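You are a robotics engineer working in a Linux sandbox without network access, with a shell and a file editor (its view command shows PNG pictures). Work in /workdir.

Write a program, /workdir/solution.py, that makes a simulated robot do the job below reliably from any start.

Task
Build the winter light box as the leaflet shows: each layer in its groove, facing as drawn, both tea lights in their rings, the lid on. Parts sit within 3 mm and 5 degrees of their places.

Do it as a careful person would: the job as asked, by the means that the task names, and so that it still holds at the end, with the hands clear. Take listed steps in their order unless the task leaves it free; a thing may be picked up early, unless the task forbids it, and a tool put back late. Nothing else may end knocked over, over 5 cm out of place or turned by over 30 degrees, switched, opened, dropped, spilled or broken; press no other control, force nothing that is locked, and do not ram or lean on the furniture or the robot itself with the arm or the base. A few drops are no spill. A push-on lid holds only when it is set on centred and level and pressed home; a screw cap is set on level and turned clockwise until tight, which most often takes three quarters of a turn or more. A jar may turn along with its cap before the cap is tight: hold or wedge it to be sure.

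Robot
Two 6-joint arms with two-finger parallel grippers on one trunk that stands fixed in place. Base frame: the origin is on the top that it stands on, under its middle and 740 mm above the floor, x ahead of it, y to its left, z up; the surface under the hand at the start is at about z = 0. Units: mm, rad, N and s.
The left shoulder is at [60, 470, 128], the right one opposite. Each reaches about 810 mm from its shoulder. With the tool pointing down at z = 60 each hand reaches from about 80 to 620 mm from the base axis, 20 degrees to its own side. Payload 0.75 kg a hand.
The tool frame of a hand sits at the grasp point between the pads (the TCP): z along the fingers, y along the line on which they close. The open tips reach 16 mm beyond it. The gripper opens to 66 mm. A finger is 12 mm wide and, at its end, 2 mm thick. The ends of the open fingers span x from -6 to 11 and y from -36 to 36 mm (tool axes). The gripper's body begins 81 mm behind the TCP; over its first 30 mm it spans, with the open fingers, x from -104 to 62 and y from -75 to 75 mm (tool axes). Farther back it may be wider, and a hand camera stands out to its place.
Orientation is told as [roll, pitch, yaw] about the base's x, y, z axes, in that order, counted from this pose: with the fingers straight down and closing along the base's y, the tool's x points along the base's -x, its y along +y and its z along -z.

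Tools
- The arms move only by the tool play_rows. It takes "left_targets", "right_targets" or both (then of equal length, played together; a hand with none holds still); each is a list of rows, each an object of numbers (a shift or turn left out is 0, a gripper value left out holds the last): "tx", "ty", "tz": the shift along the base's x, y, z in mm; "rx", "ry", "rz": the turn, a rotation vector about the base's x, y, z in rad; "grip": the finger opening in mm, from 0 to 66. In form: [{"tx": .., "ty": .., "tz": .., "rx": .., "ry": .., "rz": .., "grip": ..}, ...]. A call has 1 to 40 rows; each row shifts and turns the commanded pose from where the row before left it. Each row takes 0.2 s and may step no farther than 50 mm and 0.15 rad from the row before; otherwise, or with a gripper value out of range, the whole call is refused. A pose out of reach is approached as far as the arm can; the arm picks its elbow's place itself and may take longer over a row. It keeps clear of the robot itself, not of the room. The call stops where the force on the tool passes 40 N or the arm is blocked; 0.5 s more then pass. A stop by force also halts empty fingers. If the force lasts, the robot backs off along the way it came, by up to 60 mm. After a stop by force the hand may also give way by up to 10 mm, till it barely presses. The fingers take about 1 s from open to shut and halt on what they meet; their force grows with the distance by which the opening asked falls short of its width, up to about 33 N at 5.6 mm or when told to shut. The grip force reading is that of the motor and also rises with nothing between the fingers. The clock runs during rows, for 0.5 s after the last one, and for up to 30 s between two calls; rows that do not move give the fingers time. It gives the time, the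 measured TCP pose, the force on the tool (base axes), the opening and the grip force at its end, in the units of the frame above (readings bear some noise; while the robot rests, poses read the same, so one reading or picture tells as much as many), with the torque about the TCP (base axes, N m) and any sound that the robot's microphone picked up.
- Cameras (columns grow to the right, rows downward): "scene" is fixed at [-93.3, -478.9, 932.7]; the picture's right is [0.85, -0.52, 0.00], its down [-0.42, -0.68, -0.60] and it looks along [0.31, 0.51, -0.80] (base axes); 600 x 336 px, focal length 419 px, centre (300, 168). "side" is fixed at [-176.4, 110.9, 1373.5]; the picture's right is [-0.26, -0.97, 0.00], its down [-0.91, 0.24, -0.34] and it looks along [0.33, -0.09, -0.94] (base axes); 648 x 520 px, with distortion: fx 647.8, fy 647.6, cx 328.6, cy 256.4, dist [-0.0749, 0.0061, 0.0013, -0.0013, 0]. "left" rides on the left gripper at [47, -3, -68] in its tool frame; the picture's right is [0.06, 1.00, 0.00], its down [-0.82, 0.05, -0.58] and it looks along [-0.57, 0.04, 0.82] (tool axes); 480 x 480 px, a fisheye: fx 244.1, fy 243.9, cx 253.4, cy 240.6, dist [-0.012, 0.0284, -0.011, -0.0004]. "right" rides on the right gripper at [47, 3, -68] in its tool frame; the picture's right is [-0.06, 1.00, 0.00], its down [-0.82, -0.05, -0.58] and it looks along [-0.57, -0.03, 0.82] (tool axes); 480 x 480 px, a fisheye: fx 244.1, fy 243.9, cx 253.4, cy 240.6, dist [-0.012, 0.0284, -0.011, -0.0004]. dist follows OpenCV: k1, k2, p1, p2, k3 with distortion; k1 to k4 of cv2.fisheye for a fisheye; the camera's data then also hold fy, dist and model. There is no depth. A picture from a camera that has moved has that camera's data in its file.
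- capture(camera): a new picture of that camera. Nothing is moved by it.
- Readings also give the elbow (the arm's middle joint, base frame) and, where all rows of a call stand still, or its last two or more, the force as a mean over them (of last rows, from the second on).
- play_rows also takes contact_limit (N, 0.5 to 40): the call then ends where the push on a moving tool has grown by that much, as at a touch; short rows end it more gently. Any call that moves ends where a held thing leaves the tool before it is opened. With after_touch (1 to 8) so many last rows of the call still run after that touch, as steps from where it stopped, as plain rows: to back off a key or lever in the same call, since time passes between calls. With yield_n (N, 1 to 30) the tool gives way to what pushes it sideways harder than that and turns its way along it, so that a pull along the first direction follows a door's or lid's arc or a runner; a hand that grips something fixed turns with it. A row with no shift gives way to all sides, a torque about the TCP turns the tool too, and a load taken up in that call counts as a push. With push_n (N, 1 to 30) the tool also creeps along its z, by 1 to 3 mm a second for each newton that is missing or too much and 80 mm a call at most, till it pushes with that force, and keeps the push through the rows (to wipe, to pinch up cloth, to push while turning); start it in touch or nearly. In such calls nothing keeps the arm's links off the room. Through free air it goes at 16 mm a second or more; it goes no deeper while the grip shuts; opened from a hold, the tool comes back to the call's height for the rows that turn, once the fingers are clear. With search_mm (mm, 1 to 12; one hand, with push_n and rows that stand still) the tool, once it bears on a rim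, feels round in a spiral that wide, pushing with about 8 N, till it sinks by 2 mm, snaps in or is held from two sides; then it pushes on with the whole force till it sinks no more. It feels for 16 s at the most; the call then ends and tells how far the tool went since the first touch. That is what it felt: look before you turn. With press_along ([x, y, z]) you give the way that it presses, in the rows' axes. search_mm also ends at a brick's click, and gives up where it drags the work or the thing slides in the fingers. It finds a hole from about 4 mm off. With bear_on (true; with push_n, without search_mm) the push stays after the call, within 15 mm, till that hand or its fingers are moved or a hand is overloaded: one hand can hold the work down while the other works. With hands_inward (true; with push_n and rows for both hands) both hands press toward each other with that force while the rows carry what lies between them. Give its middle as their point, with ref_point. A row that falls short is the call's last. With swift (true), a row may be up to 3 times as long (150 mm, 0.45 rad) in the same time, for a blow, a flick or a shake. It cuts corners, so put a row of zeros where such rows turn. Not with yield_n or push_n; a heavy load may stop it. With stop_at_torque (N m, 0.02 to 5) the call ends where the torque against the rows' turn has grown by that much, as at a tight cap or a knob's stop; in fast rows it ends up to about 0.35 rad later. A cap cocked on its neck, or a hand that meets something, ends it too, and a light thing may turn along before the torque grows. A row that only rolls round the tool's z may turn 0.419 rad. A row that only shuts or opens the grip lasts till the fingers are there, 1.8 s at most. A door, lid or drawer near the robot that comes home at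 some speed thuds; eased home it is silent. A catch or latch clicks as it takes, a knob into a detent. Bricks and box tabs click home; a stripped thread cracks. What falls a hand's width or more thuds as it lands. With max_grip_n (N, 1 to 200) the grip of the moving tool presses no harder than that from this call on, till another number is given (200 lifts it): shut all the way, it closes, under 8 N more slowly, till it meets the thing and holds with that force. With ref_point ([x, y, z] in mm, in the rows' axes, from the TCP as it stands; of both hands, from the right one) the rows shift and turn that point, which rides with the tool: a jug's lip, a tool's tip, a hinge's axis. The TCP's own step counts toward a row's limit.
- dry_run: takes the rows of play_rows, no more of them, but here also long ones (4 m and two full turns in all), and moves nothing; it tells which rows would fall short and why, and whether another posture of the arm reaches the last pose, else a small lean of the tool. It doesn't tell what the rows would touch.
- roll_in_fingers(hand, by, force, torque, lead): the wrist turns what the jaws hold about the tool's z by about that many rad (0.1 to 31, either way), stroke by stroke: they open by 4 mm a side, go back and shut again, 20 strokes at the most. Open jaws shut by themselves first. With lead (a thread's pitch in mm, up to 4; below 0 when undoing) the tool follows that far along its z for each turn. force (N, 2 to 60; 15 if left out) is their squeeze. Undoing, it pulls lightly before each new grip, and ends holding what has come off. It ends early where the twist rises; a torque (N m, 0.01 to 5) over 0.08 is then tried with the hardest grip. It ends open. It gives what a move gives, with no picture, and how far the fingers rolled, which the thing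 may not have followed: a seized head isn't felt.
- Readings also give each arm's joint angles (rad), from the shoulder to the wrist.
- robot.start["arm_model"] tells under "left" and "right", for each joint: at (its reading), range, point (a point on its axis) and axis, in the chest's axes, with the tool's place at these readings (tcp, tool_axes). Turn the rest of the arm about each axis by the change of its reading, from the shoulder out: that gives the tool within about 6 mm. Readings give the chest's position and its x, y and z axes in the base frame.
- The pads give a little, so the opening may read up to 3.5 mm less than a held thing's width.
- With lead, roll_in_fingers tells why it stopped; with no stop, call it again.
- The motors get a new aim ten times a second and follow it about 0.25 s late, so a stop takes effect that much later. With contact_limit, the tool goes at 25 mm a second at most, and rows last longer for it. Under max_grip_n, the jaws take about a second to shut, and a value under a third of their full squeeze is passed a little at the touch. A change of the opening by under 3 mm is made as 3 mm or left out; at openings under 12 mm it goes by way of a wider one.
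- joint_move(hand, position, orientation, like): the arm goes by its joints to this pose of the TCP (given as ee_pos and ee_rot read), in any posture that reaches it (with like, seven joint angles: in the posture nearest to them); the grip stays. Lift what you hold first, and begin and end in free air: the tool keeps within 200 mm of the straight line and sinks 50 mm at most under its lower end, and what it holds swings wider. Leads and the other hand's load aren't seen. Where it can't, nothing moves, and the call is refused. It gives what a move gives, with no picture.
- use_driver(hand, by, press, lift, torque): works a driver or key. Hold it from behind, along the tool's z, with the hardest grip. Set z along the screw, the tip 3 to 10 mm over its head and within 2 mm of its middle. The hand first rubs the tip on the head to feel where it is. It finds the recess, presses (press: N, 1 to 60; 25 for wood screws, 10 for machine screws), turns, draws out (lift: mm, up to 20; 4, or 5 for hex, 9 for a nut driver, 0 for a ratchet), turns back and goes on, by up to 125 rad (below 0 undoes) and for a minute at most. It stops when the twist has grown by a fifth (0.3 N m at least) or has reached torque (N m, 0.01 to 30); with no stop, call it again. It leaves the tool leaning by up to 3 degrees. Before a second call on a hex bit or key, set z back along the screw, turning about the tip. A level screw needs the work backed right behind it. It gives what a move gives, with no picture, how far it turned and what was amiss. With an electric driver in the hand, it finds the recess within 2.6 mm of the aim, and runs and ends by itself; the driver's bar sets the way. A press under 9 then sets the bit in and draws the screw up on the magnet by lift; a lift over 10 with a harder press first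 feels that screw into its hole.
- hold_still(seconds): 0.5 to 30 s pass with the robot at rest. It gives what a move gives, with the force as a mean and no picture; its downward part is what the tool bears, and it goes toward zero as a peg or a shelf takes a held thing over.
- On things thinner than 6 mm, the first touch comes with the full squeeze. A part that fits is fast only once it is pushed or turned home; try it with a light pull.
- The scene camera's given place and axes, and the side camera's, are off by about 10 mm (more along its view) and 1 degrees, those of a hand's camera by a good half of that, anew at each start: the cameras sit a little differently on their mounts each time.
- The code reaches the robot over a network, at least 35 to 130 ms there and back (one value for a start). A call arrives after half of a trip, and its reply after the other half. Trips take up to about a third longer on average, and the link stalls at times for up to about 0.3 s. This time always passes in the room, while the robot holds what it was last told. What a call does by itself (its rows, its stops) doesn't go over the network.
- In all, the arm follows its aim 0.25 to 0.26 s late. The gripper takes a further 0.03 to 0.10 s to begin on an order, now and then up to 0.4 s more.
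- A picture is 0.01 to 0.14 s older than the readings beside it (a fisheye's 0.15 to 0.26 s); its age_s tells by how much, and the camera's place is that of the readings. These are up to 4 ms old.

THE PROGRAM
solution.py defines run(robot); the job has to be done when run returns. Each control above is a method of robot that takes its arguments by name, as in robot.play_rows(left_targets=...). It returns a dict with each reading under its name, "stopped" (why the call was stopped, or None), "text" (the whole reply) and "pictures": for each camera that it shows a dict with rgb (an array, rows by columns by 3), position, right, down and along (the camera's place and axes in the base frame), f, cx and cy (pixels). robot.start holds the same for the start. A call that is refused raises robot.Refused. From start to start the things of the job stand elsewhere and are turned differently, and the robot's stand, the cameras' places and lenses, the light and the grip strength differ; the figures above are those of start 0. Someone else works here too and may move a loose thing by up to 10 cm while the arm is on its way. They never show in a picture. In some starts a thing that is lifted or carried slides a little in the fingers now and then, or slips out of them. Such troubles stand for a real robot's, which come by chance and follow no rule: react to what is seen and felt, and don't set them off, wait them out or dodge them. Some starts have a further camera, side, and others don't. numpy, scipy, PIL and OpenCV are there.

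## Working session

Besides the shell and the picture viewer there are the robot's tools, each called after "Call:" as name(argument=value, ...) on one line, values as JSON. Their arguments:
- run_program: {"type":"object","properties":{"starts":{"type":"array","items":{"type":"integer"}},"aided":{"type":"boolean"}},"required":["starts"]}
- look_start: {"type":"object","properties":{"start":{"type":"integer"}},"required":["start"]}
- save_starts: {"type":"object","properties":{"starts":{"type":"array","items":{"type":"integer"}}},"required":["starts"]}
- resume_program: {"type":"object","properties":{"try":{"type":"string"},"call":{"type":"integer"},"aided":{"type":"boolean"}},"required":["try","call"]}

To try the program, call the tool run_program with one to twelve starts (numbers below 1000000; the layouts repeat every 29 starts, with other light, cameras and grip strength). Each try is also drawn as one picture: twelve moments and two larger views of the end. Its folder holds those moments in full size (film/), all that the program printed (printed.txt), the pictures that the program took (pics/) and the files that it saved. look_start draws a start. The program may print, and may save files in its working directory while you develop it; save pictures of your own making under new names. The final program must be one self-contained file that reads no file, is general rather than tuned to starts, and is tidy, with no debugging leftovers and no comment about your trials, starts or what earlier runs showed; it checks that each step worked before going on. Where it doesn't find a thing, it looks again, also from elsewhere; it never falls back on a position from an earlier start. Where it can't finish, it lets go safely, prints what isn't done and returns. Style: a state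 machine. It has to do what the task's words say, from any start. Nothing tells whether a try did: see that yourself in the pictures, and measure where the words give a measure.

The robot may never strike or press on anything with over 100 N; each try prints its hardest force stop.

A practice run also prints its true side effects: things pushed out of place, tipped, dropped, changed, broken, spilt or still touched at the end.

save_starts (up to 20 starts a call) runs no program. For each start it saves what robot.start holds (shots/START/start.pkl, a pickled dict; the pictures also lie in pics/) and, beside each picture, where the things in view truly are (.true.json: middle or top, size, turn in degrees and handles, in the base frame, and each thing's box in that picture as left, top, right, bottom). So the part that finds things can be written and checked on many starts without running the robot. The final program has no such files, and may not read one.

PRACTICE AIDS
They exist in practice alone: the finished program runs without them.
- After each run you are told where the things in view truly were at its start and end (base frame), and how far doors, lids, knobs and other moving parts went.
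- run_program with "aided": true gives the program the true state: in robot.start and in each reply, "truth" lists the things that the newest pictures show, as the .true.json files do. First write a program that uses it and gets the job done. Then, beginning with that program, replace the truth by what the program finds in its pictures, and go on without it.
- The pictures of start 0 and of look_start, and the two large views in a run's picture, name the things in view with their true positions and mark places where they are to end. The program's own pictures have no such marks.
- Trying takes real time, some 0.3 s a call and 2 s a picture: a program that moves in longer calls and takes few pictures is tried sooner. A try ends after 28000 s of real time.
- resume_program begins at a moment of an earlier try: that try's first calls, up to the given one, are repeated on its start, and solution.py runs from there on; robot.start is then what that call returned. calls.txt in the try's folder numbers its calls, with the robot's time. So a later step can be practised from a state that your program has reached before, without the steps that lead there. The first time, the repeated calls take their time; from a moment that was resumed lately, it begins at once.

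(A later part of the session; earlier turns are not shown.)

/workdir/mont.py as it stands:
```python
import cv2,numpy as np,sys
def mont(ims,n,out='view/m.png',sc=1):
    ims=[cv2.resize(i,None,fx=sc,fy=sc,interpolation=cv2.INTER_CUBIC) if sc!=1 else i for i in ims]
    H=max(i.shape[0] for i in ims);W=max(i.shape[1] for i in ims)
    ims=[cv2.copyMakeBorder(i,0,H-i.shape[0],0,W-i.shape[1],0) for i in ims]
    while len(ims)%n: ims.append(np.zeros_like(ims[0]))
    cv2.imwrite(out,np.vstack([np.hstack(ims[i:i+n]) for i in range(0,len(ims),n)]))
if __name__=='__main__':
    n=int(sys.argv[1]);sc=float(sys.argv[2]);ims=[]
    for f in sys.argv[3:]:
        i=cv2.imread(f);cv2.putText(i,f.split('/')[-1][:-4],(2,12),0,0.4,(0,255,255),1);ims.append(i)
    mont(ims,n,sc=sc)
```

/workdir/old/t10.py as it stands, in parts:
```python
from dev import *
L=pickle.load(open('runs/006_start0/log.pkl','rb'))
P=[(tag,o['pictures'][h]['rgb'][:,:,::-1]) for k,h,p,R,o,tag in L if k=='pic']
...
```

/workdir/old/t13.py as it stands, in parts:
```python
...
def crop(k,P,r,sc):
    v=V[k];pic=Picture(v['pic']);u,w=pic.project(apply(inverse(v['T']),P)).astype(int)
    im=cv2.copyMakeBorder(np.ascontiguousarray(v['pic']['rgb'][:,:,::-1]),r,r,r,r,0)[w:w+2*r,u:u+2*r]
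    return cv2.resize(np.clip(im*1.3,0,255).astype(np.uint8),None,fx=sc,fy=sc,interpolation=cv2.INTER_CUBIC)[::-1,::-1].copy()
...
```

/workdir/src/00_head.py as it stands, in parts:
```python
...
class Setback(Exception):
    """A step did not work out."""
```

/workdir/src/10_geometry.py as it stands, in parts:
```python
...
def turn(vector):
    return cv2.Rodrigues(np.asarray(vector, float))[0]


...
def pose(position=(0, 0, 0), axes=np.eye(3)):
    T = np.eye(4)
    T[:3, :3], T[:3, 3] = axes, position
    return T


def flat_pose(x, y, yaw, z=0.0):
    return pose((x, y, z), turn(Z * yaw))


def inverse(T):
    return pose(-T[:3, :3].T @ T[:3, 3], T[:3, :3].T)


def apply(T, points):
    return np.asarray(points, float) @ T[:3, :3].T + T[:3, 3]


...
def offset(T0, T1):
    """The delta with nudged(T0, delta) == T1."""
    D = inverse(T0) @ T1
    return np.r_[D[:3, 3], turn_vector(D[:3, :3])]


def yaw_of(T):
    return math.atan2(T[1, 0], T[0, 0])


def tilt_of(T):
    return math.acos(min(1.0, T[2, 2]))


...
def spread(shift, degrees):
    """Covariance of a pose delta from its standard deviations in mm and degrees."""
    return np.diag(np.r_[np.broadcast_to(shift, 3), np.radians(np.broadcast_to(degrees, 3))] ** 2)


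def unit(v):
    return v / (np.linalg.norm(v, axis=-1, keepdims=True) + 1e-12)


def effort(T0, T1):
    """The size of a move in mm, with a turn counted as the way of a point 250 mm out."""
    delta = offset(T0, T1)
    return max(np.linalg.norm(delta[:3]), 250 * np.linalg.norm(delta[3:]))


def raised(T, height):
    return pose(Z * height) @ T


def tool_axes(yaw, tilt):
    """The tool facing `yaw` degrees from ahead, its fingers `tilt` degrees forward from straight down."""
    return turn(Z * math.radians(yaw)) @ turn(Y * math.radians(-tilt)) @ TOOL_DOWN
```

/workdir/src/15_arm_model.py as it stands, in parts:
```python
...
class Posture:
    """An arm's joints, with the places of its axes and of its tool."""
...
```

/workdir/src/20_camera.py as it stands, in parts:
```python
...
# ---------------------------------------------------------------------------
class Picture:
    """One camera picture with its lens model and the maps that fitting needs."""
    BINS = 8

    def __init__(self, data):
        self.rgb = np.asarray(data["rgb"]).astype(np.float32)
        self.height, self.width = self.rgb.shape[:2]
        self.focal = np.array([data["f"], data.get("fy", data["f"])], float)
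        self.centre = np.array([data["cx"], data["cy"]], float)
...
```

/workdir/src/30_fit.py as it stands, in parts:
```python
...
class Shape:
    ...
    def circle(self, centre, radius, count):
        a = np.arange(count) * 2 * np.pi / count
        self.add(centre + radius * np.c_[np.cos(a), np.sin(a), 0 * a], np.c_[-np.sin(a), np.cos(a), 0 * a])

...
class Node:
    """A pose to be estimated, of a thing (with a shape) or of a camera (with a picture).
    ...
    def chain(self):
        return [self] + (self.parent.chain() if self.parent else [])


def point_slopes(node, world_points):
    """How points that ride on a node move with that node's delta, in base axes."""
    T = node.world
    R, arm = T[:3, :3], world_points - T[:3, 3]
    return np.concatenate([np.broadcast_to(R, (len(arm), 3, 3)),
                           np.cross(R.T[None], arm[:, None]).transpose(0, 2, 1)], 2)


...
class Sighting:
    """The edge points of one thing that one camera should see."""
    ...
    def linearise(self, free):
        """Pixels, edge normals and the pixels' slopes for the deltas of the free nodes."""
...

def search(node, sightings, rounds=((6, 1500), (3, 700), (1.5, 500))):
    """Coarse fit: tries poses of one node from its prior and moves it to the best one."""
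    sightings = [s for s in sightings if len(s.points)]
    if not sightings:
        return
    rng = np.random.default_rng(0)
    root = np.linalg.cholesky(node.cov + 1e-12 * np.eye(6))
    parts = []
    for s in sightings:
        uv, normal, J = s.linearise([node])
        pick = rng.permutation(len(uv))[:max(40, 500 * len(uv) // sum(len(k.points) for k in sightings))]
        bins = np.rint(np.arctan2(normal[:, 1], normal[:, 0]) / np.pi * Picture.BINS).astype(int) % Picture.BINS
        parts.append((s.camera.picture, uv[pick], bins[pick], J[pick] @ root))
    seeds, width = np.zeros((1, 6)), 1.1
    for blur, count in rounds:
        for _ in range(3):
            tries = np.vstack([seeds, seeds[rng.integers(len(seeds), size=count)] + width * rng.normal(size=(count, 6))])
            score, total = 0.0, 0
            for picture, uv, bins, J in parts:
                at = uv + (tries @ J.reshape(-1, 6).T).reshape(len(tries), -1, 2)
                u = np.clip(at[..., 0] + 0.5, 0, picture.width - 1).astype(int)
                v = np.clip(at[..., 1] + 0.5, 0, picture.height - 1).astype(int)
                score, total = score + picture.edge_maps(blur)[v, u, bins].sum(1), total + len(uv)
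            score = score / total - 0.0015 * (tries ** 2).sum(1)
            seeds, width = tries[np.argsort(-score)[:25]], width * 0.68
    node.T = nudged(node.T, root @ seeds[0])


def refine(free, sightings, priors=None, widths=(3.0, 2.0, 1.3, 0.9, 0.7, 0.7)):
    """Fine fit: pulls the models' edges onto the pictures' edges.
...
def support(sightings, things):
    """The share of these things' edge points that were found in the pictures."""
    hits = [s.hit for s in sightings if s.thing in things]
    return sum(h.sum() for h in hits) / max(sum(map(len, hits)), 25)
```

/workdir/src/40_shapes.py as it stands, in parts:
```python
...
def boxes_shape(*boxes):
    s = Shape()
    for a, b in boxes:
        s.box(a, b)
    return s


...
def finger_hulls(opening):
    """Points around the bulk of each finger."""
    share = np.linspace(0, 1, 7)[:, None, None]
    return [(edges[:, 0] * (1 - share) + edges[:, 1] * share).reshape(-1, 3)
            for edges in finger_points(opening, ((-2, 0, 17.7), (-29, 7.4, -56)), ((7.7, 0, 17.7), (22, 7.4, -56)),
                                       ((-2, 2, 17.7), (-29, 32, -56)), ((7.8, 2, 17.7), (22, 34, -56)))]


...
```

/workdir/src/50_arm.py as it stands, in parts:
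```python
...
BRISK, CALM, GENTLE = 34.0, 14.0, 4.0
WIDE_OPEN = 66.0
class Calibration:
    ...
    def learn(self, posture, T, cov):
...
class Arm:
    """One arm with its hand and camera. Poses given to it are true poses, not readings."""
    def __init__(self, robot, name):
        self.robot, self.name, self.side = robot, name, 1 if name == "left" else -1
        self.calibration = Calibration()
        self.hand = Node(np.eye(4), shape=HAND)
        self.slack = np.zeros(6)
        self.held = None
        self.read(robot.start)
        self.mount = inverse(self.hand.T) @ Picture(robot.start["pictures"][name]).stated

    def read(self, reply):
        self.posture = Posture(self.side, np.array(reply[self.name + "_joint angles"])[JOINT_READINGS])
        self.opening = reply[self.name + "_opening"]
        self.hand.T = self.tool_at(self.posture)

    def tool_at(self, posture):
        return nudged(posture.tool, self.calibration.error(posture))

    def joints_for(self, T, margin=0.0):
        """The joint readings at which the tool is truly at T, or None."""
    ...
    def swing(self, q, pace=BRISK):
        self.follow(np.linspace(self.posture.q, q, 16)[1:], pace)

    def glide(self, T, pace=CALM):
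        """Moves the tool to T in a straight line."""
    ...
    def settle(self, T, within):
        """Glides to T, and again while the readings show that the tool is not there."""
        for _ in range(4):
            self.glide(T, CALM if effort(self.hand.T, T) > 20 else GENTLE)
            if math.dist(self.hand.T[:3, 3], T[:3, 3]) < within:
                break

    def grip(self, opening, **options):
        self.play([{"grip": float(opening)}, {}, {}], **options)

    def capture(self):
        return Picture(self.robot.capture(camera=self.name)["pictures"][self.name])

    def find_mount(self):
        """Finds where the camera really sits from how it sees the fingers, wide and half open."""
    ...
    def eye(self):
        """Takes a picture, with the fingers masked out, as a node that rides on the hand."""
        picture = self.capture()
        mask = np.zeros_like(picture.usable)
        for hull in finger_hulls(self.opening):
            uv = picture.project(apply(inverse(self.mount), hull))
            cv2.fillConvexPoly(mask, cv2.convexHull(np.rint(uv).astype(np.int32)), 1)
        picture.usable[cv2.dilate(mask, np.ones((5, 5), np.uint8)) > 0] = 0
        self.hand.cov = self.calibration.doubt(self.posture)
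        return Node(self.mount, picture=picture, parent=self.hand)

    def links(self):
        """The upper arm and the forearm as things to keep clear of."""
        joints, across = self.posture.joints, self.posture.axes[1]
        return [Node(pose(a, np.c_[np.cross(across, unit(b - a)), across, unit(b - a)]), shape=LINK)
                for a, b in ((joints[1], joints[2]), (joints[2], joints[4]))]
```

```bash
cd /workdir && cat > src/60_parts.py <<'E'
# ---------------------------------------------------------------------------
# The parts: how each kind is held and how it goes into its place
# ---------------------------------------------------------------------------
PINCH = np.array([2.5, 0.0, 12.0])


def grasp_at(point, yaw, tilt):
    """The tool's pose, in a part's frame, that has the point between the ends of the pads."""
    axes = tool_axes(yaw, tilt)
    return pose(point - axes @ PINCH, axes)


class Stage:
    """A pose on the way in, relative to the seat, and how nearly (x, y, z) the part must hold it."""

    def __init__(self, T, within, tries=1):
        self.T, self.within, self.tries = T, np.array(within, float), tries


class Part(Node):
    """A thing to be put into the case. `T` is None while its place is not known."""
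    shape = None

    def __init__(self, name):
        super().__init__(None, shape=type(self).shape)
        self.name = name

    def miss(self, target):
        """How far the marked points are from where they lie at the target pose, in its axes."""
        return apply(inverse(target) @ self.world, self.marks) - self.marks


class Light(Part):
    shape, colour = LIGHT, "white"
    marks = np.array([[0.0, 0.0, 0.0]])
    width, open_width, release_width = 38.0, 54.0, 47.0
    hover, lift = 45.0, 45.0
    doubt = spread((4, 4, 3), (7, 7, 0.01))

    def grasps(self, side):
        return [(grasp_at(13.5 * Z, yaw, tilt), 0.06 * abs(tilt))
                for yaw in range(-180, 180, 15) for tilt in (-12, 0, 12, 22, 32)]

    def seats(self):
        return [pose((x, y, CASE_FLOOR)) for x, y in RINGS]

    def turns(self):
        return range(-180, 180, 15)

    def way_in(self, side):
        return [Stage(pose(24 * Z), (3, 3, 4), 2), Stage(pose(7.5 * Z), (0.4, 0.4, 1.2), 8),
                Stage(pose(1.0 * Z), (1.5, 1.5, 1.5), 2)]

    def sits_at(self, seat):
        error = inverse(seat) @ self.world
        return np.hypot(*error[:2, 3]) < 2.2 and abs(error[2, 3]) < 1.6 and tilt_of(error) < math.radians(3.5)


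class Layer(Part):
    shape = LAYER
    marks = np.array([[0.0, 63.0, -46.0], [0.0, -63.0, -46.0], [0.0, 0.0, 20.0]])
    width, open_width, release_width = 3.0, 32.0, 9.0
    hover, lift = 36.0, 112.0
    doubt = spread((2, 4, 2), (2, 2, 1.5))

    def __init__(self, colour, groove):
        super().__init__(colour + " layer")
        self.colour, self.groove = colour, groove

    def grasps(self, side):
        return [(grasp_at(np.array([0, 28 * side, 42.5]), -90 * side, tilt), 0.1 * abs(tilt - 28))
                for tilt in (10, 20, 28, 36, 44)]

    def seats(self):
        return [pose((self.groove, 0, CASE_FLOOR + 46))]

    def turns(self):
        return [0]

    def way_in(self, side):
        """The near corner goes first and finds its groove, then the far one; then the layer levels out."""
        def stage(out, depth, slant, within, tries):
            corner = np.array([0, 63 * side, -46])
            at = corner + (0, (out - 63) * side, CASE_TOP - CASE_FLOOR - depth)
            axes = turn(X * math.radians(-slant * side))
            return Stage(pose(at - axes @ corner, axes), within, tries)

        return [stage(62.0, -15, 4, (3, 3, 4), 2), stage(62.0, -3, 4, (1.0, 1.2, 1.5), 6),
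                stage(63.2, 5.5, 4, (1.0, 0.9, 1.8), 5), stage(63.1, 15, 4, (1.5, 2, 2.5), 2),
                stage(63.0, 30, 0, (1.2, 1.5, 3), 2), stage(63.0, 60, 0, (1.5, 1.5, 4), 2),
                stage(63.0, 86, 0, (2, 2, 4), 1), stage(63.0, 92.5, 0, (2, 2, 1.8), 3)]

    def sits_at(self, seat):
        return np.abs(self.miss(seat)).max() < 2.2


class Lid(Part):
    shape, colour = LID, "red"
    marks = np.array([[x, y, 0.0] for x in (-50, 50) for y in (-72, 72)])
    width, open_width, release_width = 22.0, 46.0, 40.0
    hover, lift = 42.0, 40.0
    doubt = spread((4, 4, 3), (3, 3, 3))

    def grasps(self, side):
        return [(grasp_at(25.5 * Z, yaw, tilt), 0.06 * abs(tilt - 10))
                for yaw in range(-180, 180, 15) for tilt in (0, 10, 20, 30, 40)]

    def seats(self):
        return [pose(LID_SEAT)]

    def turns(self):
        return [0, 180]

    def way_in(self, side):
        return [Stage(pose(28 * Z), (3, 3, 4), 2), Stage(pose(13 * Z), (0.55, 0.55, 1.6), 10),
                Stage(pose(5 * Z), (2, 2, 2.2), 2), Stage(pose(-0.5 * Z), (2, 2, 1.8), 2)]

    def sits_at(self, seat):
        return min(np.abs(self.miss(seat @ flat_pose(0, 0, yaw))).max() for yaw in (0, math.pi)) < 2.2
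E
cat > src/70_scene.py <<'E'
# ---------------------------------------------------------------------------
# What stands where
# ---------------------------------------------------------------------------
class Scene:
    """The poses of the kit, the case, the parts and the hands, kept up to date from pictures."""
    CASE_DOUBT = spread((1.5, 1.5, 0.1), (0.12, 0.12, 0.8))

    def __init__(self, arms):
        self.arms = arms
        self.kit = Node(None, shape=KIT)
        self.case = Node(np.eye(4), self.CASE_DOUBT, CASE, parent=self.kit)
        self.leaflet = Node(LEAFLET_POSE, shape=LEAFLET, parent=self.kit)
        self.trunk = Node(np.eye(4), shape=TRUNK)
        self.lights = [Light("first tea light"), Light("second tea light")]
        self.layers = [Layer(colour, x) for colour, x in zip(LAYER_ORDER, GROOVES)]
        self.lid = Lid("lid")
        self.parts = self.lights + self.layers + [self.lid]

    def other(self, arm):
        return self.arms[arm is self.arms[0]]

    def things(self):
        return [] if self.kit.T is None else [self.kit, self.case] + [p for p in self.parts if p.T is not None]

    def blockers(self, hand):
        """All that may stand in the view of this hand's camera."""
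        return self.things() + [n for arm in self.arms if arm.hand is not hand for n in [arm.hand] + arm.links()]

    def sightings(self, eyes, things):
        blockers = [self.blockers(eye.parent) for eye in eyes]
        return [Sighting(eye, thing, others) for eye, others in zip(eyes, blockers) for thing in things]

    def look(self, arms, part=None, doubt=None):
        """Takes a picture with each of these arms and fits their hands, the case and the part.

        Returns the share of the part's edges that were seen where they now are thought to be."""
        eyes = [arm.eye() for arm in arms]
        steady = [t for t in self.things() if t is not part and not any(t.parent is arm.hand for arm in self.arms)]
        in_case = [t for t in steady if self.case in t.chain()]
        self.case.T = flat_pose(*self.case.T[:2, 3], yaw_of(self.case.T))
        free = [arm.hand for arm in arms] + [self.case]
        priors = [n.T for n in free]
        for eye in eyes:
            search(eye.parent, self.sightings([eye], steady))
        search(self.case, self.sightings(eyes, in_case), FINE_SEARCH)
        refine(free, self.sightings(eyes, steady), priors, (2.5, 1.5, 1.0))
        things = steady
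        if part:
            part.cov = doubt
            free, priors, things = free + [part], priors + [part.T], steady + [part]
            search(part, self.sightings(eyes, [part]))
            refine(free, self.sightings(eyes, things), priors, (2.0, 1.3))
        sightings = self.sightings(eyes, things)
        cov = refine(free, sightings, priors, (1.0, 0.7, 0.7))
        for i, arm in enumerate(arms):
            arm.calibration.learn(arm.posture, arm.hand.T, cov[6 * i:6 * i + 6, 6 * i:6 * i + 6])
        self.eyes, self.seen = eyes, sightings
        return support(sightings, [part])
E
cat > src/75_plan.py <<'E'
# ---------------------------------------------------------------------------
# Choosing grasps, routes and places to watch from
# ---------------------------------------------------------------------------
class Obstacles:
    """All that one arm has to keep clear of."""

    def __init__(self, scene, arm, ignore=None, extra=()):
        other = scene.other(arm)
        nodes = [scene.trunk, other.hand] + other.links() + list(extra)
        nodes += [t for t in scene.things() if t is not ignore and t is not arm.held]
        nodes += [scene.leaflet] if scene.things() else []
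        fingers = np.vstack(finger_hulls(other.opening))
        nodes.append(Node(other.hand.T, shape=boxes_shape((fingers.min(0), fingers.max(0)))))
        into = np.array([inverse(n.world) for n in nodes for _ in n.shape.boxes])
        boxes = np.vstack([n.shape.boxes for n in nodes])
        self.axes = into[:, :3, :3].reshape(-1, 3).T
        self.shift = (into[:, :3, 3] - boxes.mean(1)).ravel()
        self.half = (boxes[:, 1] - boxes[:, 0]) / 2
        self.arm = arm

    def distances(self, points):
        gaps = np.abs(points @ self.axes + self.shift).reshape(len(points), -1, 3) - self.half
        return np.linalg.norm(np.maximum(gaps, 0), axis=2).min(1)

    def body(self, opening):
        """Points on the hand and on what it holds, in the tool's axes."""
        held = self.arm.held
        return np.vstack([HAND.points, *finger_hulls(opening)] + ([apply(held.T, held.shape.points[::4])] if held else []))

    def clearance(self, posture, tool, body):
        hand = apply(tool, body)
        forearm = np.linspace(posture.joints[2], posture.joints[4], 9)
        distances = self.distances(np.vstack([forearm, hand]))
        above_table = np.minimum(hand[:len(HAND.points), 2].min() - BOARD_TOP, hand[:, 2].min() + 12)
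        return min(distances[:9].min() - 40, distances[9:].min(), above_table)

    def cost(self, tools, body):
        """How awkward these poses of the tool are; infinite if one is out of reach or too tight."""
        total = 0.0
        for tool in tools:
            q = self.arm.joints_for(tool, 0.06)
            if q is None or q[4] < 0.3:
                return math.inf
            clearance = self.clearance(Posture(self.arm.side, q), tool, body)
            if clearance < 1.0:
                return math.inf
            total += (40 / min(clearance, 22) + 10 * max(0.0, 0.95 - q[2]) + 10 * max(0.0, q[2] - 2.7)
                      + 0.7 * abs(q[3]) + 0.4 * abs(q[5]))
        return total / len(tools)


class Plan:
    """Which arm takes a part, where it holds it, and the seat (in `frame`) that it brings it to."""

    def __init__(self, cost, arm=None, grasp=None, seat=None, frame=None):
        self.cost, self.arm, self.grasp, self.seat, self.frame = cost, arm, grasp, seat, frame


class Planner:
    def __init__(self, scene):
        self.scene = scene

    def transfer(self, arm, part, start, seats, frame):
        """The best plan for this arm to bring the part from `start` to one of the seats."""
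        obstacles = Obstacles(self.scene, arm, part)
        open_body, shut_body = obstacles.body(part.open_width), obstacles.body(part.release_width)
        entry = part.way_in(arm.side)[0].T
        known, best = {}, Plan(math.inf)
        picks = [(penalty + obstacles.cost([start @ grasp, raised(start @ grasp, part.lift)], open_body), grasp)
                 for grasp, penalty in part.grasps(arm.side)]
        for pick_cost, grasp in sorted(picks, key=lambda pick: pick[0]):
            if pick_cost >= best.cost:
                break
            for seat in [seat @ flat_pose(0, 0, math.radians(yaw)) for seat in seats for yaw in part.turns()]:
                tools = [frame.world @ seat @ way @ grasp for way in (np.eye(4), entry)]
                key = np.rint(tools[0] * 50).astype(int).tobytes()
                if key not in known:
                    known[key] = obstacles.cost(tools, shut_body)
                if pick_cost + known[key] < best.cost:
                    best = Plan(pick_cost + known[key], arm, grasp, seat, frame)
        return best

    def plan(self, part, seats):
        scene = self.scene
        best = min((self.transfer(arm, part, part.world, seats, scene.case) for arm in scene.arms), key=lambda p: p.cost)
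        if best.arm is None:
            raise Setback(f"no way to take the {part.name} to its place")
        return best

    def travel(self, arm, tool):
        """Brings the tool to a pose by the clearest of a few routes, lower or higher."""
        goal = arm.joints_for(tool)
        if goal is None:
            raise Setback(f"the {arm.name} arm cannot reach there")
        obstacles = Obstacles(self.scene, arm)
        body = obstacles.body(arm.opening)

        def above(q, height):
            higher = joints_for(arm.side, raised(Posture(arm.side, q).tool, height), 0.08)
            return q - np.array([0, height / 450, 0, 0, 0, 0]) if higher is None else higher

        def leg_cost(a, b):
            count = math.ceil(np.abs((b - a) * (500, 500, 400, 250, 250, 120)).max() / 18 + 1e-6)
            postures = [Posture(arm.side, q) for q in np.linspace(a, b, count + 1)[1:]]
            clearances = np.array([obstacles.clearance(p, arm.tool_at(p), body) for p in postures])
            return count + (np.maximum(30 - clearances, 0) ** 2).sum() / 10 + 1e4 * (clearances < 1).sum()

        start, heights = arm.posture.q, (0, 50, 110, 180)
        ups = [(above(start, h), leg_cost(start, above(start, h))) for h in heights]
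        downs = [(above(goal, h), leg_cost(above(goal, h), goal)) for h in heights]
        best = math.inf, None
        for (up, up_cost), (down, down_cost) in sorted([(u, d) for u in ups for d in downs], key=lambda r: r[0][1] + r[1][1]):
            if up_cost + down_cost < best[0]:
                best = min(best, (up_cost + down_cost + leg_cost(up, down), (up, down, goal)), key=lambda r: r[0])
        if best[0] >= 1e4:
            raise Setback(f"no clear route for the {arm.name} arm")
        for q in best[1]:
            if np.abs(q - start).max() > 0.005:
                arm.swing(q, BRISK)
                start = q

    def park(self, arm):
        rest = pose((290, 430 * arm.side, 270), tool_axes(0, 0))
        if effort(arm.hand.T, rest) > 40:
            self.travel(arm, rest)

    def watch_pose(self, watcher, worker, part, last_tool):
        """The pose from which the watcher's camera adds most to what the worker's own camera tells."""
        scene = self.scene
        obstacles = Obstacles(scene, watcher, extra=[Node(last_tool, shape=HAND)])
        body = obstacles.body(WIDE_OPEN)
        focus = apply(part.world, part.marks).mean(0) - 15 * Z
        thing = Node(part.world, shape=part.shape)

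        def information(arm, tool):
            eye = Node(tool @ arm.mount, picture=arm.lens)
            others = [n for n in scene.blockers(arm.hand) if n is not part] + [thing]
            total = block_diag(np.linalg.inv(spread(3, 0.5)), np.zeros((6, 6)))
            for seen in (thing, scene.case):
                _, normal, J = Sighting(eye, seen, others).linearise([eye, thing])
                rows = np.einsum("ni,nij->nj", normal, J)
                total += rows.T @ rows / 4
            return total[6:, 6:] - total[6:, :6] @ np.linalg.solve(total[:6, :6], total[:6, 6:])

        known = information(worker, worker.hand.T) / 4 + np.linalg.inv(part.doubt)
        slopes = point_slopes(thing, apply(thing.T, part.marks))
        best = math.inf, None
        for yaw in range(-180, 180, 20):
            for tilt, distance in ((25, 170), (40, 170), (55, 170), (25, 215), (40, 215), (55, 215)):
                axes = tool_axes(yaw, tilt)
                tool = pose(focus - axes @ (watcher.mount[:3, 3] + distance * unit(np.array([-0.12, 0, 1]))), axes)
                q = watcher.joints_for(tool, 0.12)
                if q is None or q[4] < 0.4 or q[2] > 2.7 or obstacles.clearance(Posture(watcher.side, q), tool, body) < 28:
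                    continue
                cov = np.linalg.inv(known + information(watcher, tool))
                doubt = np.einsum("nij,jk,nik->", slopes, cov, slopes) * (1 + 0.1 * abs(q[3]) + 0.05 * abs(q[5]))
                best = min(best, (doubt, tool), key=lambda r: r[0])
        return best[1]
E
cat > src/80_machine.py <<'E'
# ---------------------------------------------------------------------------
# The state machine
# ---------------------------------------------------------------------------
class State(Enum):
    SURVEY = auto()
    CHOOSE = auto()
    APPROACH = auto()
    GRASP = auto()
    CARRY = auto()
    INSERT = auto()
    RELEASE = auto()
    CHECK = auto()
    FINISH = auto()
    DONE = auto()


IN_HAND_DOUBT = spread(2.5, 3.0)


class Builder:
    """Takes the parts in the leaflet's order; each state's method returns the next state."""

    def __init__(self, robot):
        self.arms = [Arm(robot, "left"), Arm(robot, "right")]
        self.scene = Scene(self.arms)
        self.planner = Planner(self.scene)
        self.seated = {}
        self.part = self.plan = None
        self.lookers = []

    def run(self):
        state = State.SURVEY
        while state is not State.DONE:
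            state = getattr(self, state.name.lower())()

    def survey(self):
        for arm in self.arms:
            self.planner.travel(arm, pose((260, 200 * arm.side, 300), tool_axes(0, 0)))
            arm.find_mount()
        survey_with_truth(self)
        return State.CHOOSE

    def choose(self):
        self.part = next((p for p in self.scene.parts if p not in self.seated), None)
        return State.APPROACH if self.part else State.FINISH

    def free_seats(self):
        return [s for s in self.part.seats() if not any(np.allclose(s[:3, 3], t[:3, 3]) for t in self.seated.values())]

    def approach(self):
        part = self.part
        self.plan = self.planner.plan(part, self.free_seats())
        arm, grasp = self.plan.arm, self.plan.grasp
        self.planner.park(self.scene.other(arm))
        arm.grip(part.open_width)
        self.planner.travel(arm, raised(part.world @ grasp, part.hover))
        self.scene.look([arm], part, part.doubt)
        arm.glide(raised(part.world @ grasp, 14))
        self.scene.look([arm], part, part.doubt / 4)
        arm.settle(part.world @ grasp, 1.2)
        return State.GRASP

    def grasp(self):
        part, arm = self.part, self.plan.arm
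        arm.grip(0)
        part.T, part.parent, arm.held = inverse(arm.hand.T) @ part.world, arm.hand, part
        arm.glide(raised(arm.hand.T, part.lift))
        self.scene.look([arm], part, IN_HAND_DOUBT)
        return State.CARRY

    def tool_for(self, way):
        """The tool's pose that holds the part at this pose relative to its seat."""
        return self.plan.frame.world @ self.plan.seat @ way @ inverse(self.part.T)

    def carry(self):
        part, arm = self.part, self.plan.arm
        watcher = self.scene.other(arm)
        self.planner.travel(arm, self.tool_for(part.way_in(arm.side)[0].T))
        self.lookers = [arm]
        place = self.planner.watch_pose(watcher, arm, part, self.tool_for(np.eye(4)))
        if place is not None:
            watcher.grip(WIDE_OPEN)
            self.planner.travel(watcher, place)
            self.lookers.append(watcher)
        self.scene.look(self.lookers, part, IN_HAND_DOUBT)
        return State.INSERT

    def miss(self, stage):
        return self.part.miss(self.plan.frame.world @ self.plan.seat @ stage.T)

    def insert(self):
        part, arm = self.part, self.plan.arm
        for stage in part.way_in(arm.side):
            for _ in range(stage.tries):
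                if np.all(np.abs(self.miss(stage)) < stage.within):
                    break
                arm.glide(self.tool_for(stage.T), GENTLE)
                self.scene.look(self.lookers, part, IN_HAND_DOUBT / 4)
                report(self, stage)
        return State.RELEASE

    def release(self):
        part, arm = self.part, self.plan.arm
        arm.grip(part.release_width)
        part.T, part.parent, arm.held = self.plan.seat, self.plan.frame, None
        arm.glide(raised(arm.hand.T, 14), GENTLE)
        arm.glide(raised(arm.hand.T, part.hover - 14))
        arm.grip(WIDE_OPEN)
        return State.CHECK

    def check(self):
        part = self.part
        self.scene.look(self.lookers, part, part.doubt / 2)
        print(part.name, "sits:", part.sits_at(self.plan.frame.world @ self.plan.seat), deg(offset(self.plan.seat, part.T)))
        self.seated[part] = self.plan.seat
        return State.CHOOSE

    def finish(self):
        for arm in self.arms:
            self.planner.park(arm)
        return State.DONE


def run(robot):
    Builder(robot).run()
E
python - <<'E'
import re
p='/workdir/src/30_fit.py';s=open(p).read()
s=s.replace('''def search(node, sightings, rounds=((6, 1500), (3, 700), (1.5, 500))):''','''WIDE_SEARCH, FINE_SEARCH = ((6, 1200), (3, 600), (1.5, 400)), ((3, 300), (1.5, 200))


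def search(node, sightings, rounds=WIDE_SEARCH):''')
open(p,'w').write(s)
p='/workdir/src/50_arm.py';s=open(p).read()
s=s.replace('''        self.mount = inverse(self.hand.T) @ Picture(robot.start["pictures"][name]).stated
''','''        self.lens = Picture(robot.start["pictures"][name])
        self.mount = inverse(self.hand.T) @ self.lens.stated
''')
s=s.replace('''        self.hand.cov = self.calibration.doubt(self.posture)
''','''        self.hand.cov = self.calibration.doubt(self.posture)
        if self.opening > WIDE_OPEN - 5:
            self.lens = picture
''')
open(p,'w').write(s)
E
cat > devtail.py <<'E'


# ======== development only ========
import pickle, time as _time, traceback
np.set_printoptions(precision=2, suppress=True, linewidth=220)
def deg(d): return np.r_[d[:3], np.degrees(d[3:])]
class Recorder:
    def __init__(s, robot):
        s.r = robot; s.start = robot.start; s.Refused = robot.Refused; s.log = []; s.t = 0
    def __getattr__(s, name):
        def call(**kw):
            o = getattr(s.r, name)(**kw)
            keep = dict(o)
            if o.get('pictures'):
                keep['pictures'] = {c: {**p, 'rgb': cv2.imencode('.png', np.asarray(p['rgb'], np.uint8))[1]} for c, p in o['pictures'].items()}
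            s.log.append((name, kw, keep)); s.t = o.get('time_s', s.t)
            for line in o['text'].split('\n'):
                if line and not line.startswith(('time_s', 'left_', 'right_', 'chest', 'left joints', 'right joints', 'taken')): print('      >>', len(s.log), line[:300])
            return o
        return call
HOOK = [None]
def _wrap_look(f):
    def look(self, arms, part=None, doubt=None, *a, **k):
        t0 = _time.process_time(); before = [a.hand.T for a in arms]; pT = part.T if part else None
        r = f(self, arms, part, doubt, *a, **k)
        n = len(arms[0].robot.log)
        out = f'   look#{n}'
        for arm, e, b in zip(arms, self.eyes, before):
            S = [s for s in self.seen if s.camera is e]
            g = lambda th: '%.2f/%d' % (support(S, th), sum(len(s.hit) for s in S if s.thing in th))
            d = deg(offset(b, arm.hand.T))
            out += f' | {arm.name[0]} d {np.linalg.norm(d[:3]):.1f},{np.linalg.norm(d[3:]):.2f} kit {g([self.kit])} case {g([self.case])} part {g([part])}'
        c = self.case.T
        out += f' | case {c[0,3]:.1f} {c[1,3]:.1f} {math.degrees(yaw_of(c)):.1f}'
        if part and pT is not None and part.T is not None: out += ' dpart ' + str(deg(offset(pT, part.T)).round(1))
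        print(out, '%.1fs' % (_time.process_time() - t0))
        if HOOK[0]: HOOK[0](self, n, part)
        return r
    return look
Scene.look = _wrap_look(Scene.look)
def _wrap_state(name, f):
    def g(self):
        t0 = _time.process_time()
        print(f'== {name} {self.part.name if self.part else ""} call {len(self.arms[0].robot.log)} t={self.arms[0].robot.t} open {[a.opening for a in self.arms]}')
        r = f(self)
        if name == 'approach' and self.plan:
            T = self.plan.frame.world @ self.plan.seat @ self.plan.grasp
            print('   plan', self.plan.arm.name, 'cost %.1f' % self.plan.cost, 'seat', self.plan.seat[:3, 3], 'tool z', T[:3, 2], 'x', T[:3, 0])
        return r
    return g
for _s in State:
    if hasattr(Builder, _s.name.lower()): setattr(Builder, _s.name.lower(), _wrap_state(_s.name.lower(), getattr(Builder, _s.name.lower())))
def report(self, stage):
    m = self.miss(stage)
    print('      stage z %.1f' % stage.T[2, 3], 'miss', ' '.join(str(r.round(2)) for r in m), 'OK' if np.all(np.abs(m) < stage.within) else '')
def survey_with_truth(b):
    sc = b.scene; robot = b.arms[0].robot
    truth = {(t['name'], tuple(t['centre'])): t for t in robot.start['truth']}
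    for c in ('left', 'right'):
        for t in robot.capture(camera=c).get('truth', []): truth[t['name'], tuple(t['centre'])] = t
    truth = list(truth.values()); get = lambda n: [t for t in truth if n in t['name']]
    c = get('grooved')[0]['centre']; sc.kit.T = pose((c[0], c[1], 0))
    def put(p, T): p.parent = sc.kit; p.T = inverse(sc.kit.T) @ T
    for l in sc.layers: put(l, pose(get(l.colour + ' ' + {'red': 'oval'}.get(l.colour, ''))[0]['centre']))
    for l, t in zip(sc.lights, get('tea light')): put(l, pose((*t['centre'][:2], t['centre'][2] - 18.5)))
    t = get('case lid')[0]; put(sc.lid, flat_pose(*t['centre'][:2], math.radians(t['yaw'] + 90), t['centre'][2] - 18))
    sc.look(b.arms)
_run = run
def run(robot):
    rec = Recorder(robot)
    try: _run(rec)
    except Exception: print(traceback.format_exc())
    print('cpu', _time.process_time(), 'calls', len(rec.log))
    if not getattr(robot, 'replay', False): pickle.dump((robot.start, rec.log), open('log.pkl', 'wb'))
E
cat > build.py <<'E'
import glob,sys
s='\n\n'.join(open(f).read() for f in sorted(glob.glob('/workdir/src/*.py')))
if 'final' not in sys.argv: s+=open('/workdir/devtail.py').read()
for a in sys.argv[1:]:
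    if a.endswith('.py'): s+='\n'+open(a).read()
open('/workdir/solution.py','w').write(s);compile(s,'solution.py','exec');print(len(s.split('\n')),'lines')
E
cat > lim.py <<'E'
_choose = Builder.choose
def _ch(self):
    if len(self.seated) >= 4: return State.FINISH
    return _choose(self)
Builder.choose = _ch
E
python build.py lim.py
```

```text
1333 lines
```

Call:
run_program(starts=[0], aided=true)

```text
start 0: the program ran to its end; ended at 0 s after 0 calls; force stops 0; side effects: none; picture: runs/007_start0/film.png
truly, at the start (base frame, mm): red oval layer middle [328.0, -170.0, 52.0], turned -90.0 degrees; white snowman layer middle [228.0, 230.0, 52.0], turned -90.0 degrees; brown cottage layer middle [378.0, 230.0, 52.0], turned -90.0 degrees; green fir layer middle [278.0, -170.0, 52.0], turned -90.0 degrees; teal hill layer middle [278.0, 230.0, 52.0], turned -90.0 degrees; purple mountain layer middle [378.0, -170.0, 52.0], turned -90.0 degrees; blue sky layer middle [328.0, 230.0, 52.0], turned -90.0 degrees; battery tea light middle [126.0, 328.0, 25.0], turned -6.0 degrees; battery tea light middle [170.0, 249.0, 25.0], turned 59.0 degrees; red case lid middle [165.0, -243.0, 24.0], turned -92.0 degrees; grooved case middle [225.0, 30.0, 57.0], turned -90.0 degrees; beige project board middle [268.0, 30.0, 11.0], turned -90.0 degrees; light box leaflet middle [536.0, 30.0, 133.0], turned -90.0 degrees
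truly, at the end (base frame, mm): red oval layer middle [328.0, -170.0, 52.0], turned -90.0 degrees; white snowman layer middle [228.0, 230.0, 52.0], turned -90.0 degrees; brown cottage layer middle [378.0, 230.0, 52.0], turned -90.0 degrees; green fir layer middle [278.0, -170.0, 52.0], turned -90.0 degrees; teal hill layer middle [278.0, 230.0, 52.0], turned -90.0 degrees; purple mountain layer middle [378.0, -170.0, 52.0], turned -90.0 degrees; blue sky layer middle [328.0, 230.0, 52.0], turned -90.0 degrees; battery tea light middle [126.0, 328.0, 25.0], turned -6.0 degrees; battery tea light middle [170.0, 249.0, 25.0], turned 59.0 degrees; red case lid middle [165.0, -243.0, 24.0], turned -92.0 degrees; grooved case middle [225.0, 30.0, 57.0], turned -90.0 degrees; beige project board middle [268.0, 30.0, 11.0], turned -90.0 degrees; light box leaflet middle [536.0, 30.0, 133.0], turned -90.0 degrees
Traceback (most recent call last):
  File "solution.py", line 1323, in run
    try: _run(rec)
         ~~~~^^^^^
  File "solution.py", line 1252, in run
    Builder(robot).run()
    ~~~~~~~^^^^^^^
  File "solution.py", line 1151, in __init__
    self.arms = [Arm(robot, "left"), Arm(robot, "right")]
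                 ~~~^^^^^^^^^^^^^^^
  File "solution.py", line 674, in __init__
    self.lens = Picture(robot.start["pictures"][name])
                ~~~~~~~^^^^^^^^^^^^^^^^^^^^^^^^^^^^^^^
  File "solution.py", line 189, in __init__
    self.usable[np.hypot(u - self.centre[0], v - self.centre[1]) > FISHEYE_RADIUS] = 0
                                                                   ^^^^^^^^^^^^^^
NameError: name 'FISHEYE_RADIUS' is not defined

cpu 0.45651546 calls 0
```

```bash
cd /workdir && sed -i 's/^class Picture:/FISHEYE_RADIUS = 272\n\n\nclass Picture:/' src/20_camera.py && python build.py lim.py && python -m pyflakes solution.py 2>/dev/null | head; cat > replay.py <<'E'
"""replay.py RUN [own] [show=12,14] : replays the logged replies through the current (or the run's own) solution"""
import sys,glob,pickle,cv2,numpy as np
from mont import mont
def load(run):
    d=glob.glob(f'/workdir/runs/{int(run):03d}_*')[0]
    start,log=pickle.load(open(d+'/log.pkl','rb'));return d,start,log
def decode(o):
    o=dict(o)
    if o.get('pictures'): o['pictures']={c:{**p,'rgb':cv2.imdecode(p['rgb'],-1)} for c,p in o['pictures'].items()}
    return o
class End(BaseException): pass
class Replay:
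    replay=True
    class Refused(Exception): pass
    def __init__(s,start,log,stop=None): s.start=start;s.log=log;s.i=0;s.stop=stop or len(log)
    def __getattr__(s,name):
        def call(**kw):
            if s.i>=s.stop: raise End()
            n,k,o=s.log[s.i]
            if n!=name or set(k)-{'max_grip_n'}!=set(kw)-{'max_grip_n'} or k.get('camera')!=kw.get('camera'): print('DIVERGED at',s.i,n,list(k),name,list(kw));raise End()
            s.i+=1;return decode(o)
        return call
def draw(cam,sights,sc=2,crop=None,gain=1.25):
    im=cv2.resize(np.clip(cam.picture.rgb[:,:,::-1]*gain,0,255).astype(np.uint8),None,fx=sc,fy=sc,interpolation=cv2.INTER_CUBIC)
    for s in sights:
        if s.camera is not cam or not len(s.points): continue
        uv,n,_=s.linearise([])
        for (u,v),k in zip((uv+.5)*sc-.5,s.hit): cv2.circle(im,(int(round(u*4)),int(round(v*4))),4,(0,255,0) if k else (255,0,255),-1,cv2.LINE_AA,2)
    if crop: im=im[crop[1]*sc:crop[3]*sc,crop[0]*sc:crop[2]*sc]
    return np.ascontiguousarray(im)
if __name__=='__main__':
    d,start,log=load(sys.argv[1]);opt=dict(a.split('=') for a in sys.argv[2:] if '=' in a)
    G={'__name__':'sol'};f=d+'/solution.py' if 'own' in sys.argv else '/workdir/solution.py'
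    exec(compile(open(f).read(),f,'exec'),G)
    show=[int(v) for v in opt.get('show','').split(',') if v];ims=[]
    def hook(sc,n,part):
        if n in show:
            for e in sc.eyes:
                im=draw(e,sc.seen,2,(0,0,480,400));cv2.putText(im,str(n),(10,30),0,1,(0,255,255),2);ims.append(im)
    G['HOOK'][0]=hook
    try: G['run'](Replay(start,log,max(show) if show else int(opt.get('stop',0))))
    except End: pass
    if ims: mont(ims,2 if len(ims)<=4 else 3,sc=1 if len(ims)<=4 else .66)
E
cat > pics.py <<'E'
"""pics.py RUN n1 n2 ... : raw pictures of these calls (1-based)"""
from replay import *
d,start,log=load(sys.argv[1]);ims=[]
for n in map(int,sys.argv[2:]):
    while log[n-1][0]!='capture': n+=1
    for c,p in decode(log[n-1][2])['pictures'].items():
        im=np.clip(p['rgb'][:,:,::-1]*1.25,0,255).astype(np.uint8).copy();cv2.putText(im,f'{n} {c}',(5,20),0,.6,(0,255,255),2);ims.append(im)
mont(ims,2 if len(ims)<=4 else 3 if len(ims)<=6 else 4,sc=2 if len(ims)<=4 else 1.33 if len(ims)<=6 else 1)
E
```

```text
1336 lines
```

Call:
run_program(starts=[0], aided=true)

```text
start 0: the program ran to its end; ended at 189 s after 139 calls; force stops 0; side effects: none; picture: runs/008_start0/film.png
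truly, at the start (base frame, mm): red oval layer middle [328.0, -170.0, 52.0], turned -90.0 degrees; white snowman layer middle [228.0, 230.0, 52.0], turned -90.0 degrees; brown cottage layer middle [378.0, 230.0, 52.0], turned -90.0 degrees; green fir layer middle [278.0, -170.0, 52.0], turned -90.0 degrees; teal hill layer middle [278.0, 230.0, 52.0], turned -90.0 degrees; purple mountain layer middle [378.0, -170.0, 52.0], turned -90.0 degrees; blue sky layer middle [328.0, 230.0, 52.0], turned -90.0 degrees; battery tea light middle [126.0, 328.0, 25.0], turned -6.0 degrees; battery tea light middle [170.0, 249.0, 25.0], turned 59.0 degrees; red case lid middle [165.0, -243.0, 24.0], turned -92.0 degrees; grooved case middle [225.0, 30.0, 57.0], turned -90.0 degrees; beige project board middle [268.0, 30.0, 11.0], turned -90.0 degrees; light box leaflet middle [536.0, 30.0, 133.0], turned -90.0 degrees
truly, at the end (base frame, mm): red oval layer middle [328.0, -170.0, 52.0], turned -90.0 degrees; white snowman layer middle [228.0, 230.0, 52.0], turned -90.0 degrees; brown cottage layer middle [378.0, 230.0, 52.0], turned -90.0 degrees; green fir layer middle [278.0, -170.0, 52.0], turned -90.0 degrees; teal hill layer middle [278.0, 230.0, 52.0], turned -90.0 degrees; purple mountain layer middle [378.0, -170.0, 52.0], turned -90.0 degrees; blue sky layer middle [232.0, 32.0, 60.0], turned -90.0 degrees; battery tea light middle [279.0, 67.0, 33.0], turned -21.0 degrees; battery tea light middle [279.0, -1.0, 33.0], turned -75.0 degrees; red case lid middle [165.0, -243.0, 24.0], turned -92.0 degrees; grooved case middle [224.0, 32.0, 57.0], turned -90.0 degrees; beige project board middle [268.0, 30.0, 11.0], turned -90.0 degrees; light box leaflet middle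 [536.0, 30.0, 133.0], turned -90.0 degrees
4 case 0.91/411 part 0.91/118 | r d 0.2,0.02 kit 0.98/128 case 0.80/265 part 0.91/146 | case -0.4 1.4 0.3 dpart [-0.2 -0.1 -0.2  0.   0.3 -0. ] 0.6s
      stage z 82.9 miss [ 0.67 -0.95  0.84] [ 0.71 -0.95  1.55] [ 0.63 -0.58  1.2 ] OK
   look#124 | l d 0.3,0.04 kit 0.99/76 case 0.90/397 part 0.79/106 | r d 0.2,0.03 kit 0.98/128 case 0.75/232 part 0.94/124 | case -0.4 1.7 0.3 dpart [ 0.1  0.   0.1  0.3 -0.1  0. ] 0.6s
      stage z 63.6 miss [ 0.41  0.69 -0.04] [ 0.19  0.7  -0.73] [ 0.04  0.33 -0.39] OK
   look#127 | l d 0.6,0.12 kit 1.00/58 case 0.89/354 part 0.71/80 | r d 0.2,0.02 kit 0.97/128 case 0.74/241 part 0.88/103 | case -0.7 1.9 0.4 dpart [ 0.2 -0.   0.2  0.1 -0.3  0.1] 0.6s
      stage z 33.6 miss [-0.24  0.35  0.38] [-0.25  0.35 -0.65] [-0.38 -0.19 -0.13] OK
   look#130 | l d 0.8,0.24 kit 1.00/44 case 0.84/296 part 0.92/38 | r d 0.1,0.03 kit 0.98/130 case 0.76/296 part 0.85/79 | case -0.8 1.9 0.4 dpart [-0.1  0.3  0.2 -0.3  0.1  0. ] 0.6s
      stage z 7.6 miss [-0.43  0.13 -1.76] [-0.38  0.13 -1.22] [-0.21  0.41 -1.49] OK
   look#133 | l d 0.9,0.18 kit 0.97/39 case 0.84/288 part 0.96/28 | r d 0.3,0.04 kit 0.96/130 case 0.77/306 part 0.87/77 | case -0.7 2.0 0.4 dpart [-0.  -0.4  0.4  0.2 -0.1 -0.1] 0.6s
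      stage z 1.1 miss [ 0.43 -0.15 -0.17] [ 0.69 -0.15 -0.4 ] [ 0.62 -0.26 -0.29] OK
== release blue layer call 133 t=180.9 open [1.9, 66.0]
== check blue layer call 137 t=189.1 open [66.0, 66.0]
   look#139 | l d 0.7,0.07 kit 1.00/77 case 0.90/396 part 0.94/87 | r d 0.4,0.10 kit 0.94/129 case 0.81/307 part 0.94/72 | case -0.7 1.9 0.4 dpart [ 0.5  0.1  0.9 -0.1  0.1  0.1] 0.6s
blue layer sits: True [ 0.51  0.12  0.91 -0.1   0.1   0.05]
== choose blue layer call 139 t=189.1 open [66.0, 66.0]
== approach purple layer call 139 t=189.1 open [66.0, 66.0]
Traceback (most recent call last):
  File "solution.py", line 1326, in run
    try: _run(rec)
         ~~~~^^^^^
  File "solution.py", line 1255, in run
    Builder(robot).run()
    ~~~~~~~~~~~~~~~~~~^^
  File "solution.py", line 1164, in run
    state = getattr(self, state.name.lower())()
  File "solution.py", line 1300, in g
    r = f(self)
  File "solution.py", line 1182, in approach
    self.plan = self.planner.plan(part, self.free_seats())
                ~~~~~~~~~~~~~~~~~^^^^^^^^^^^^^^^^^^^^^^^^^
  File "solution.py", line 1057, in plan
    raise Setback(f"no way to take the {part.name} to its place")
<run_path>.Setback: no way to take the purple layer to its place

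cpu 21.080192036 calls 139
```

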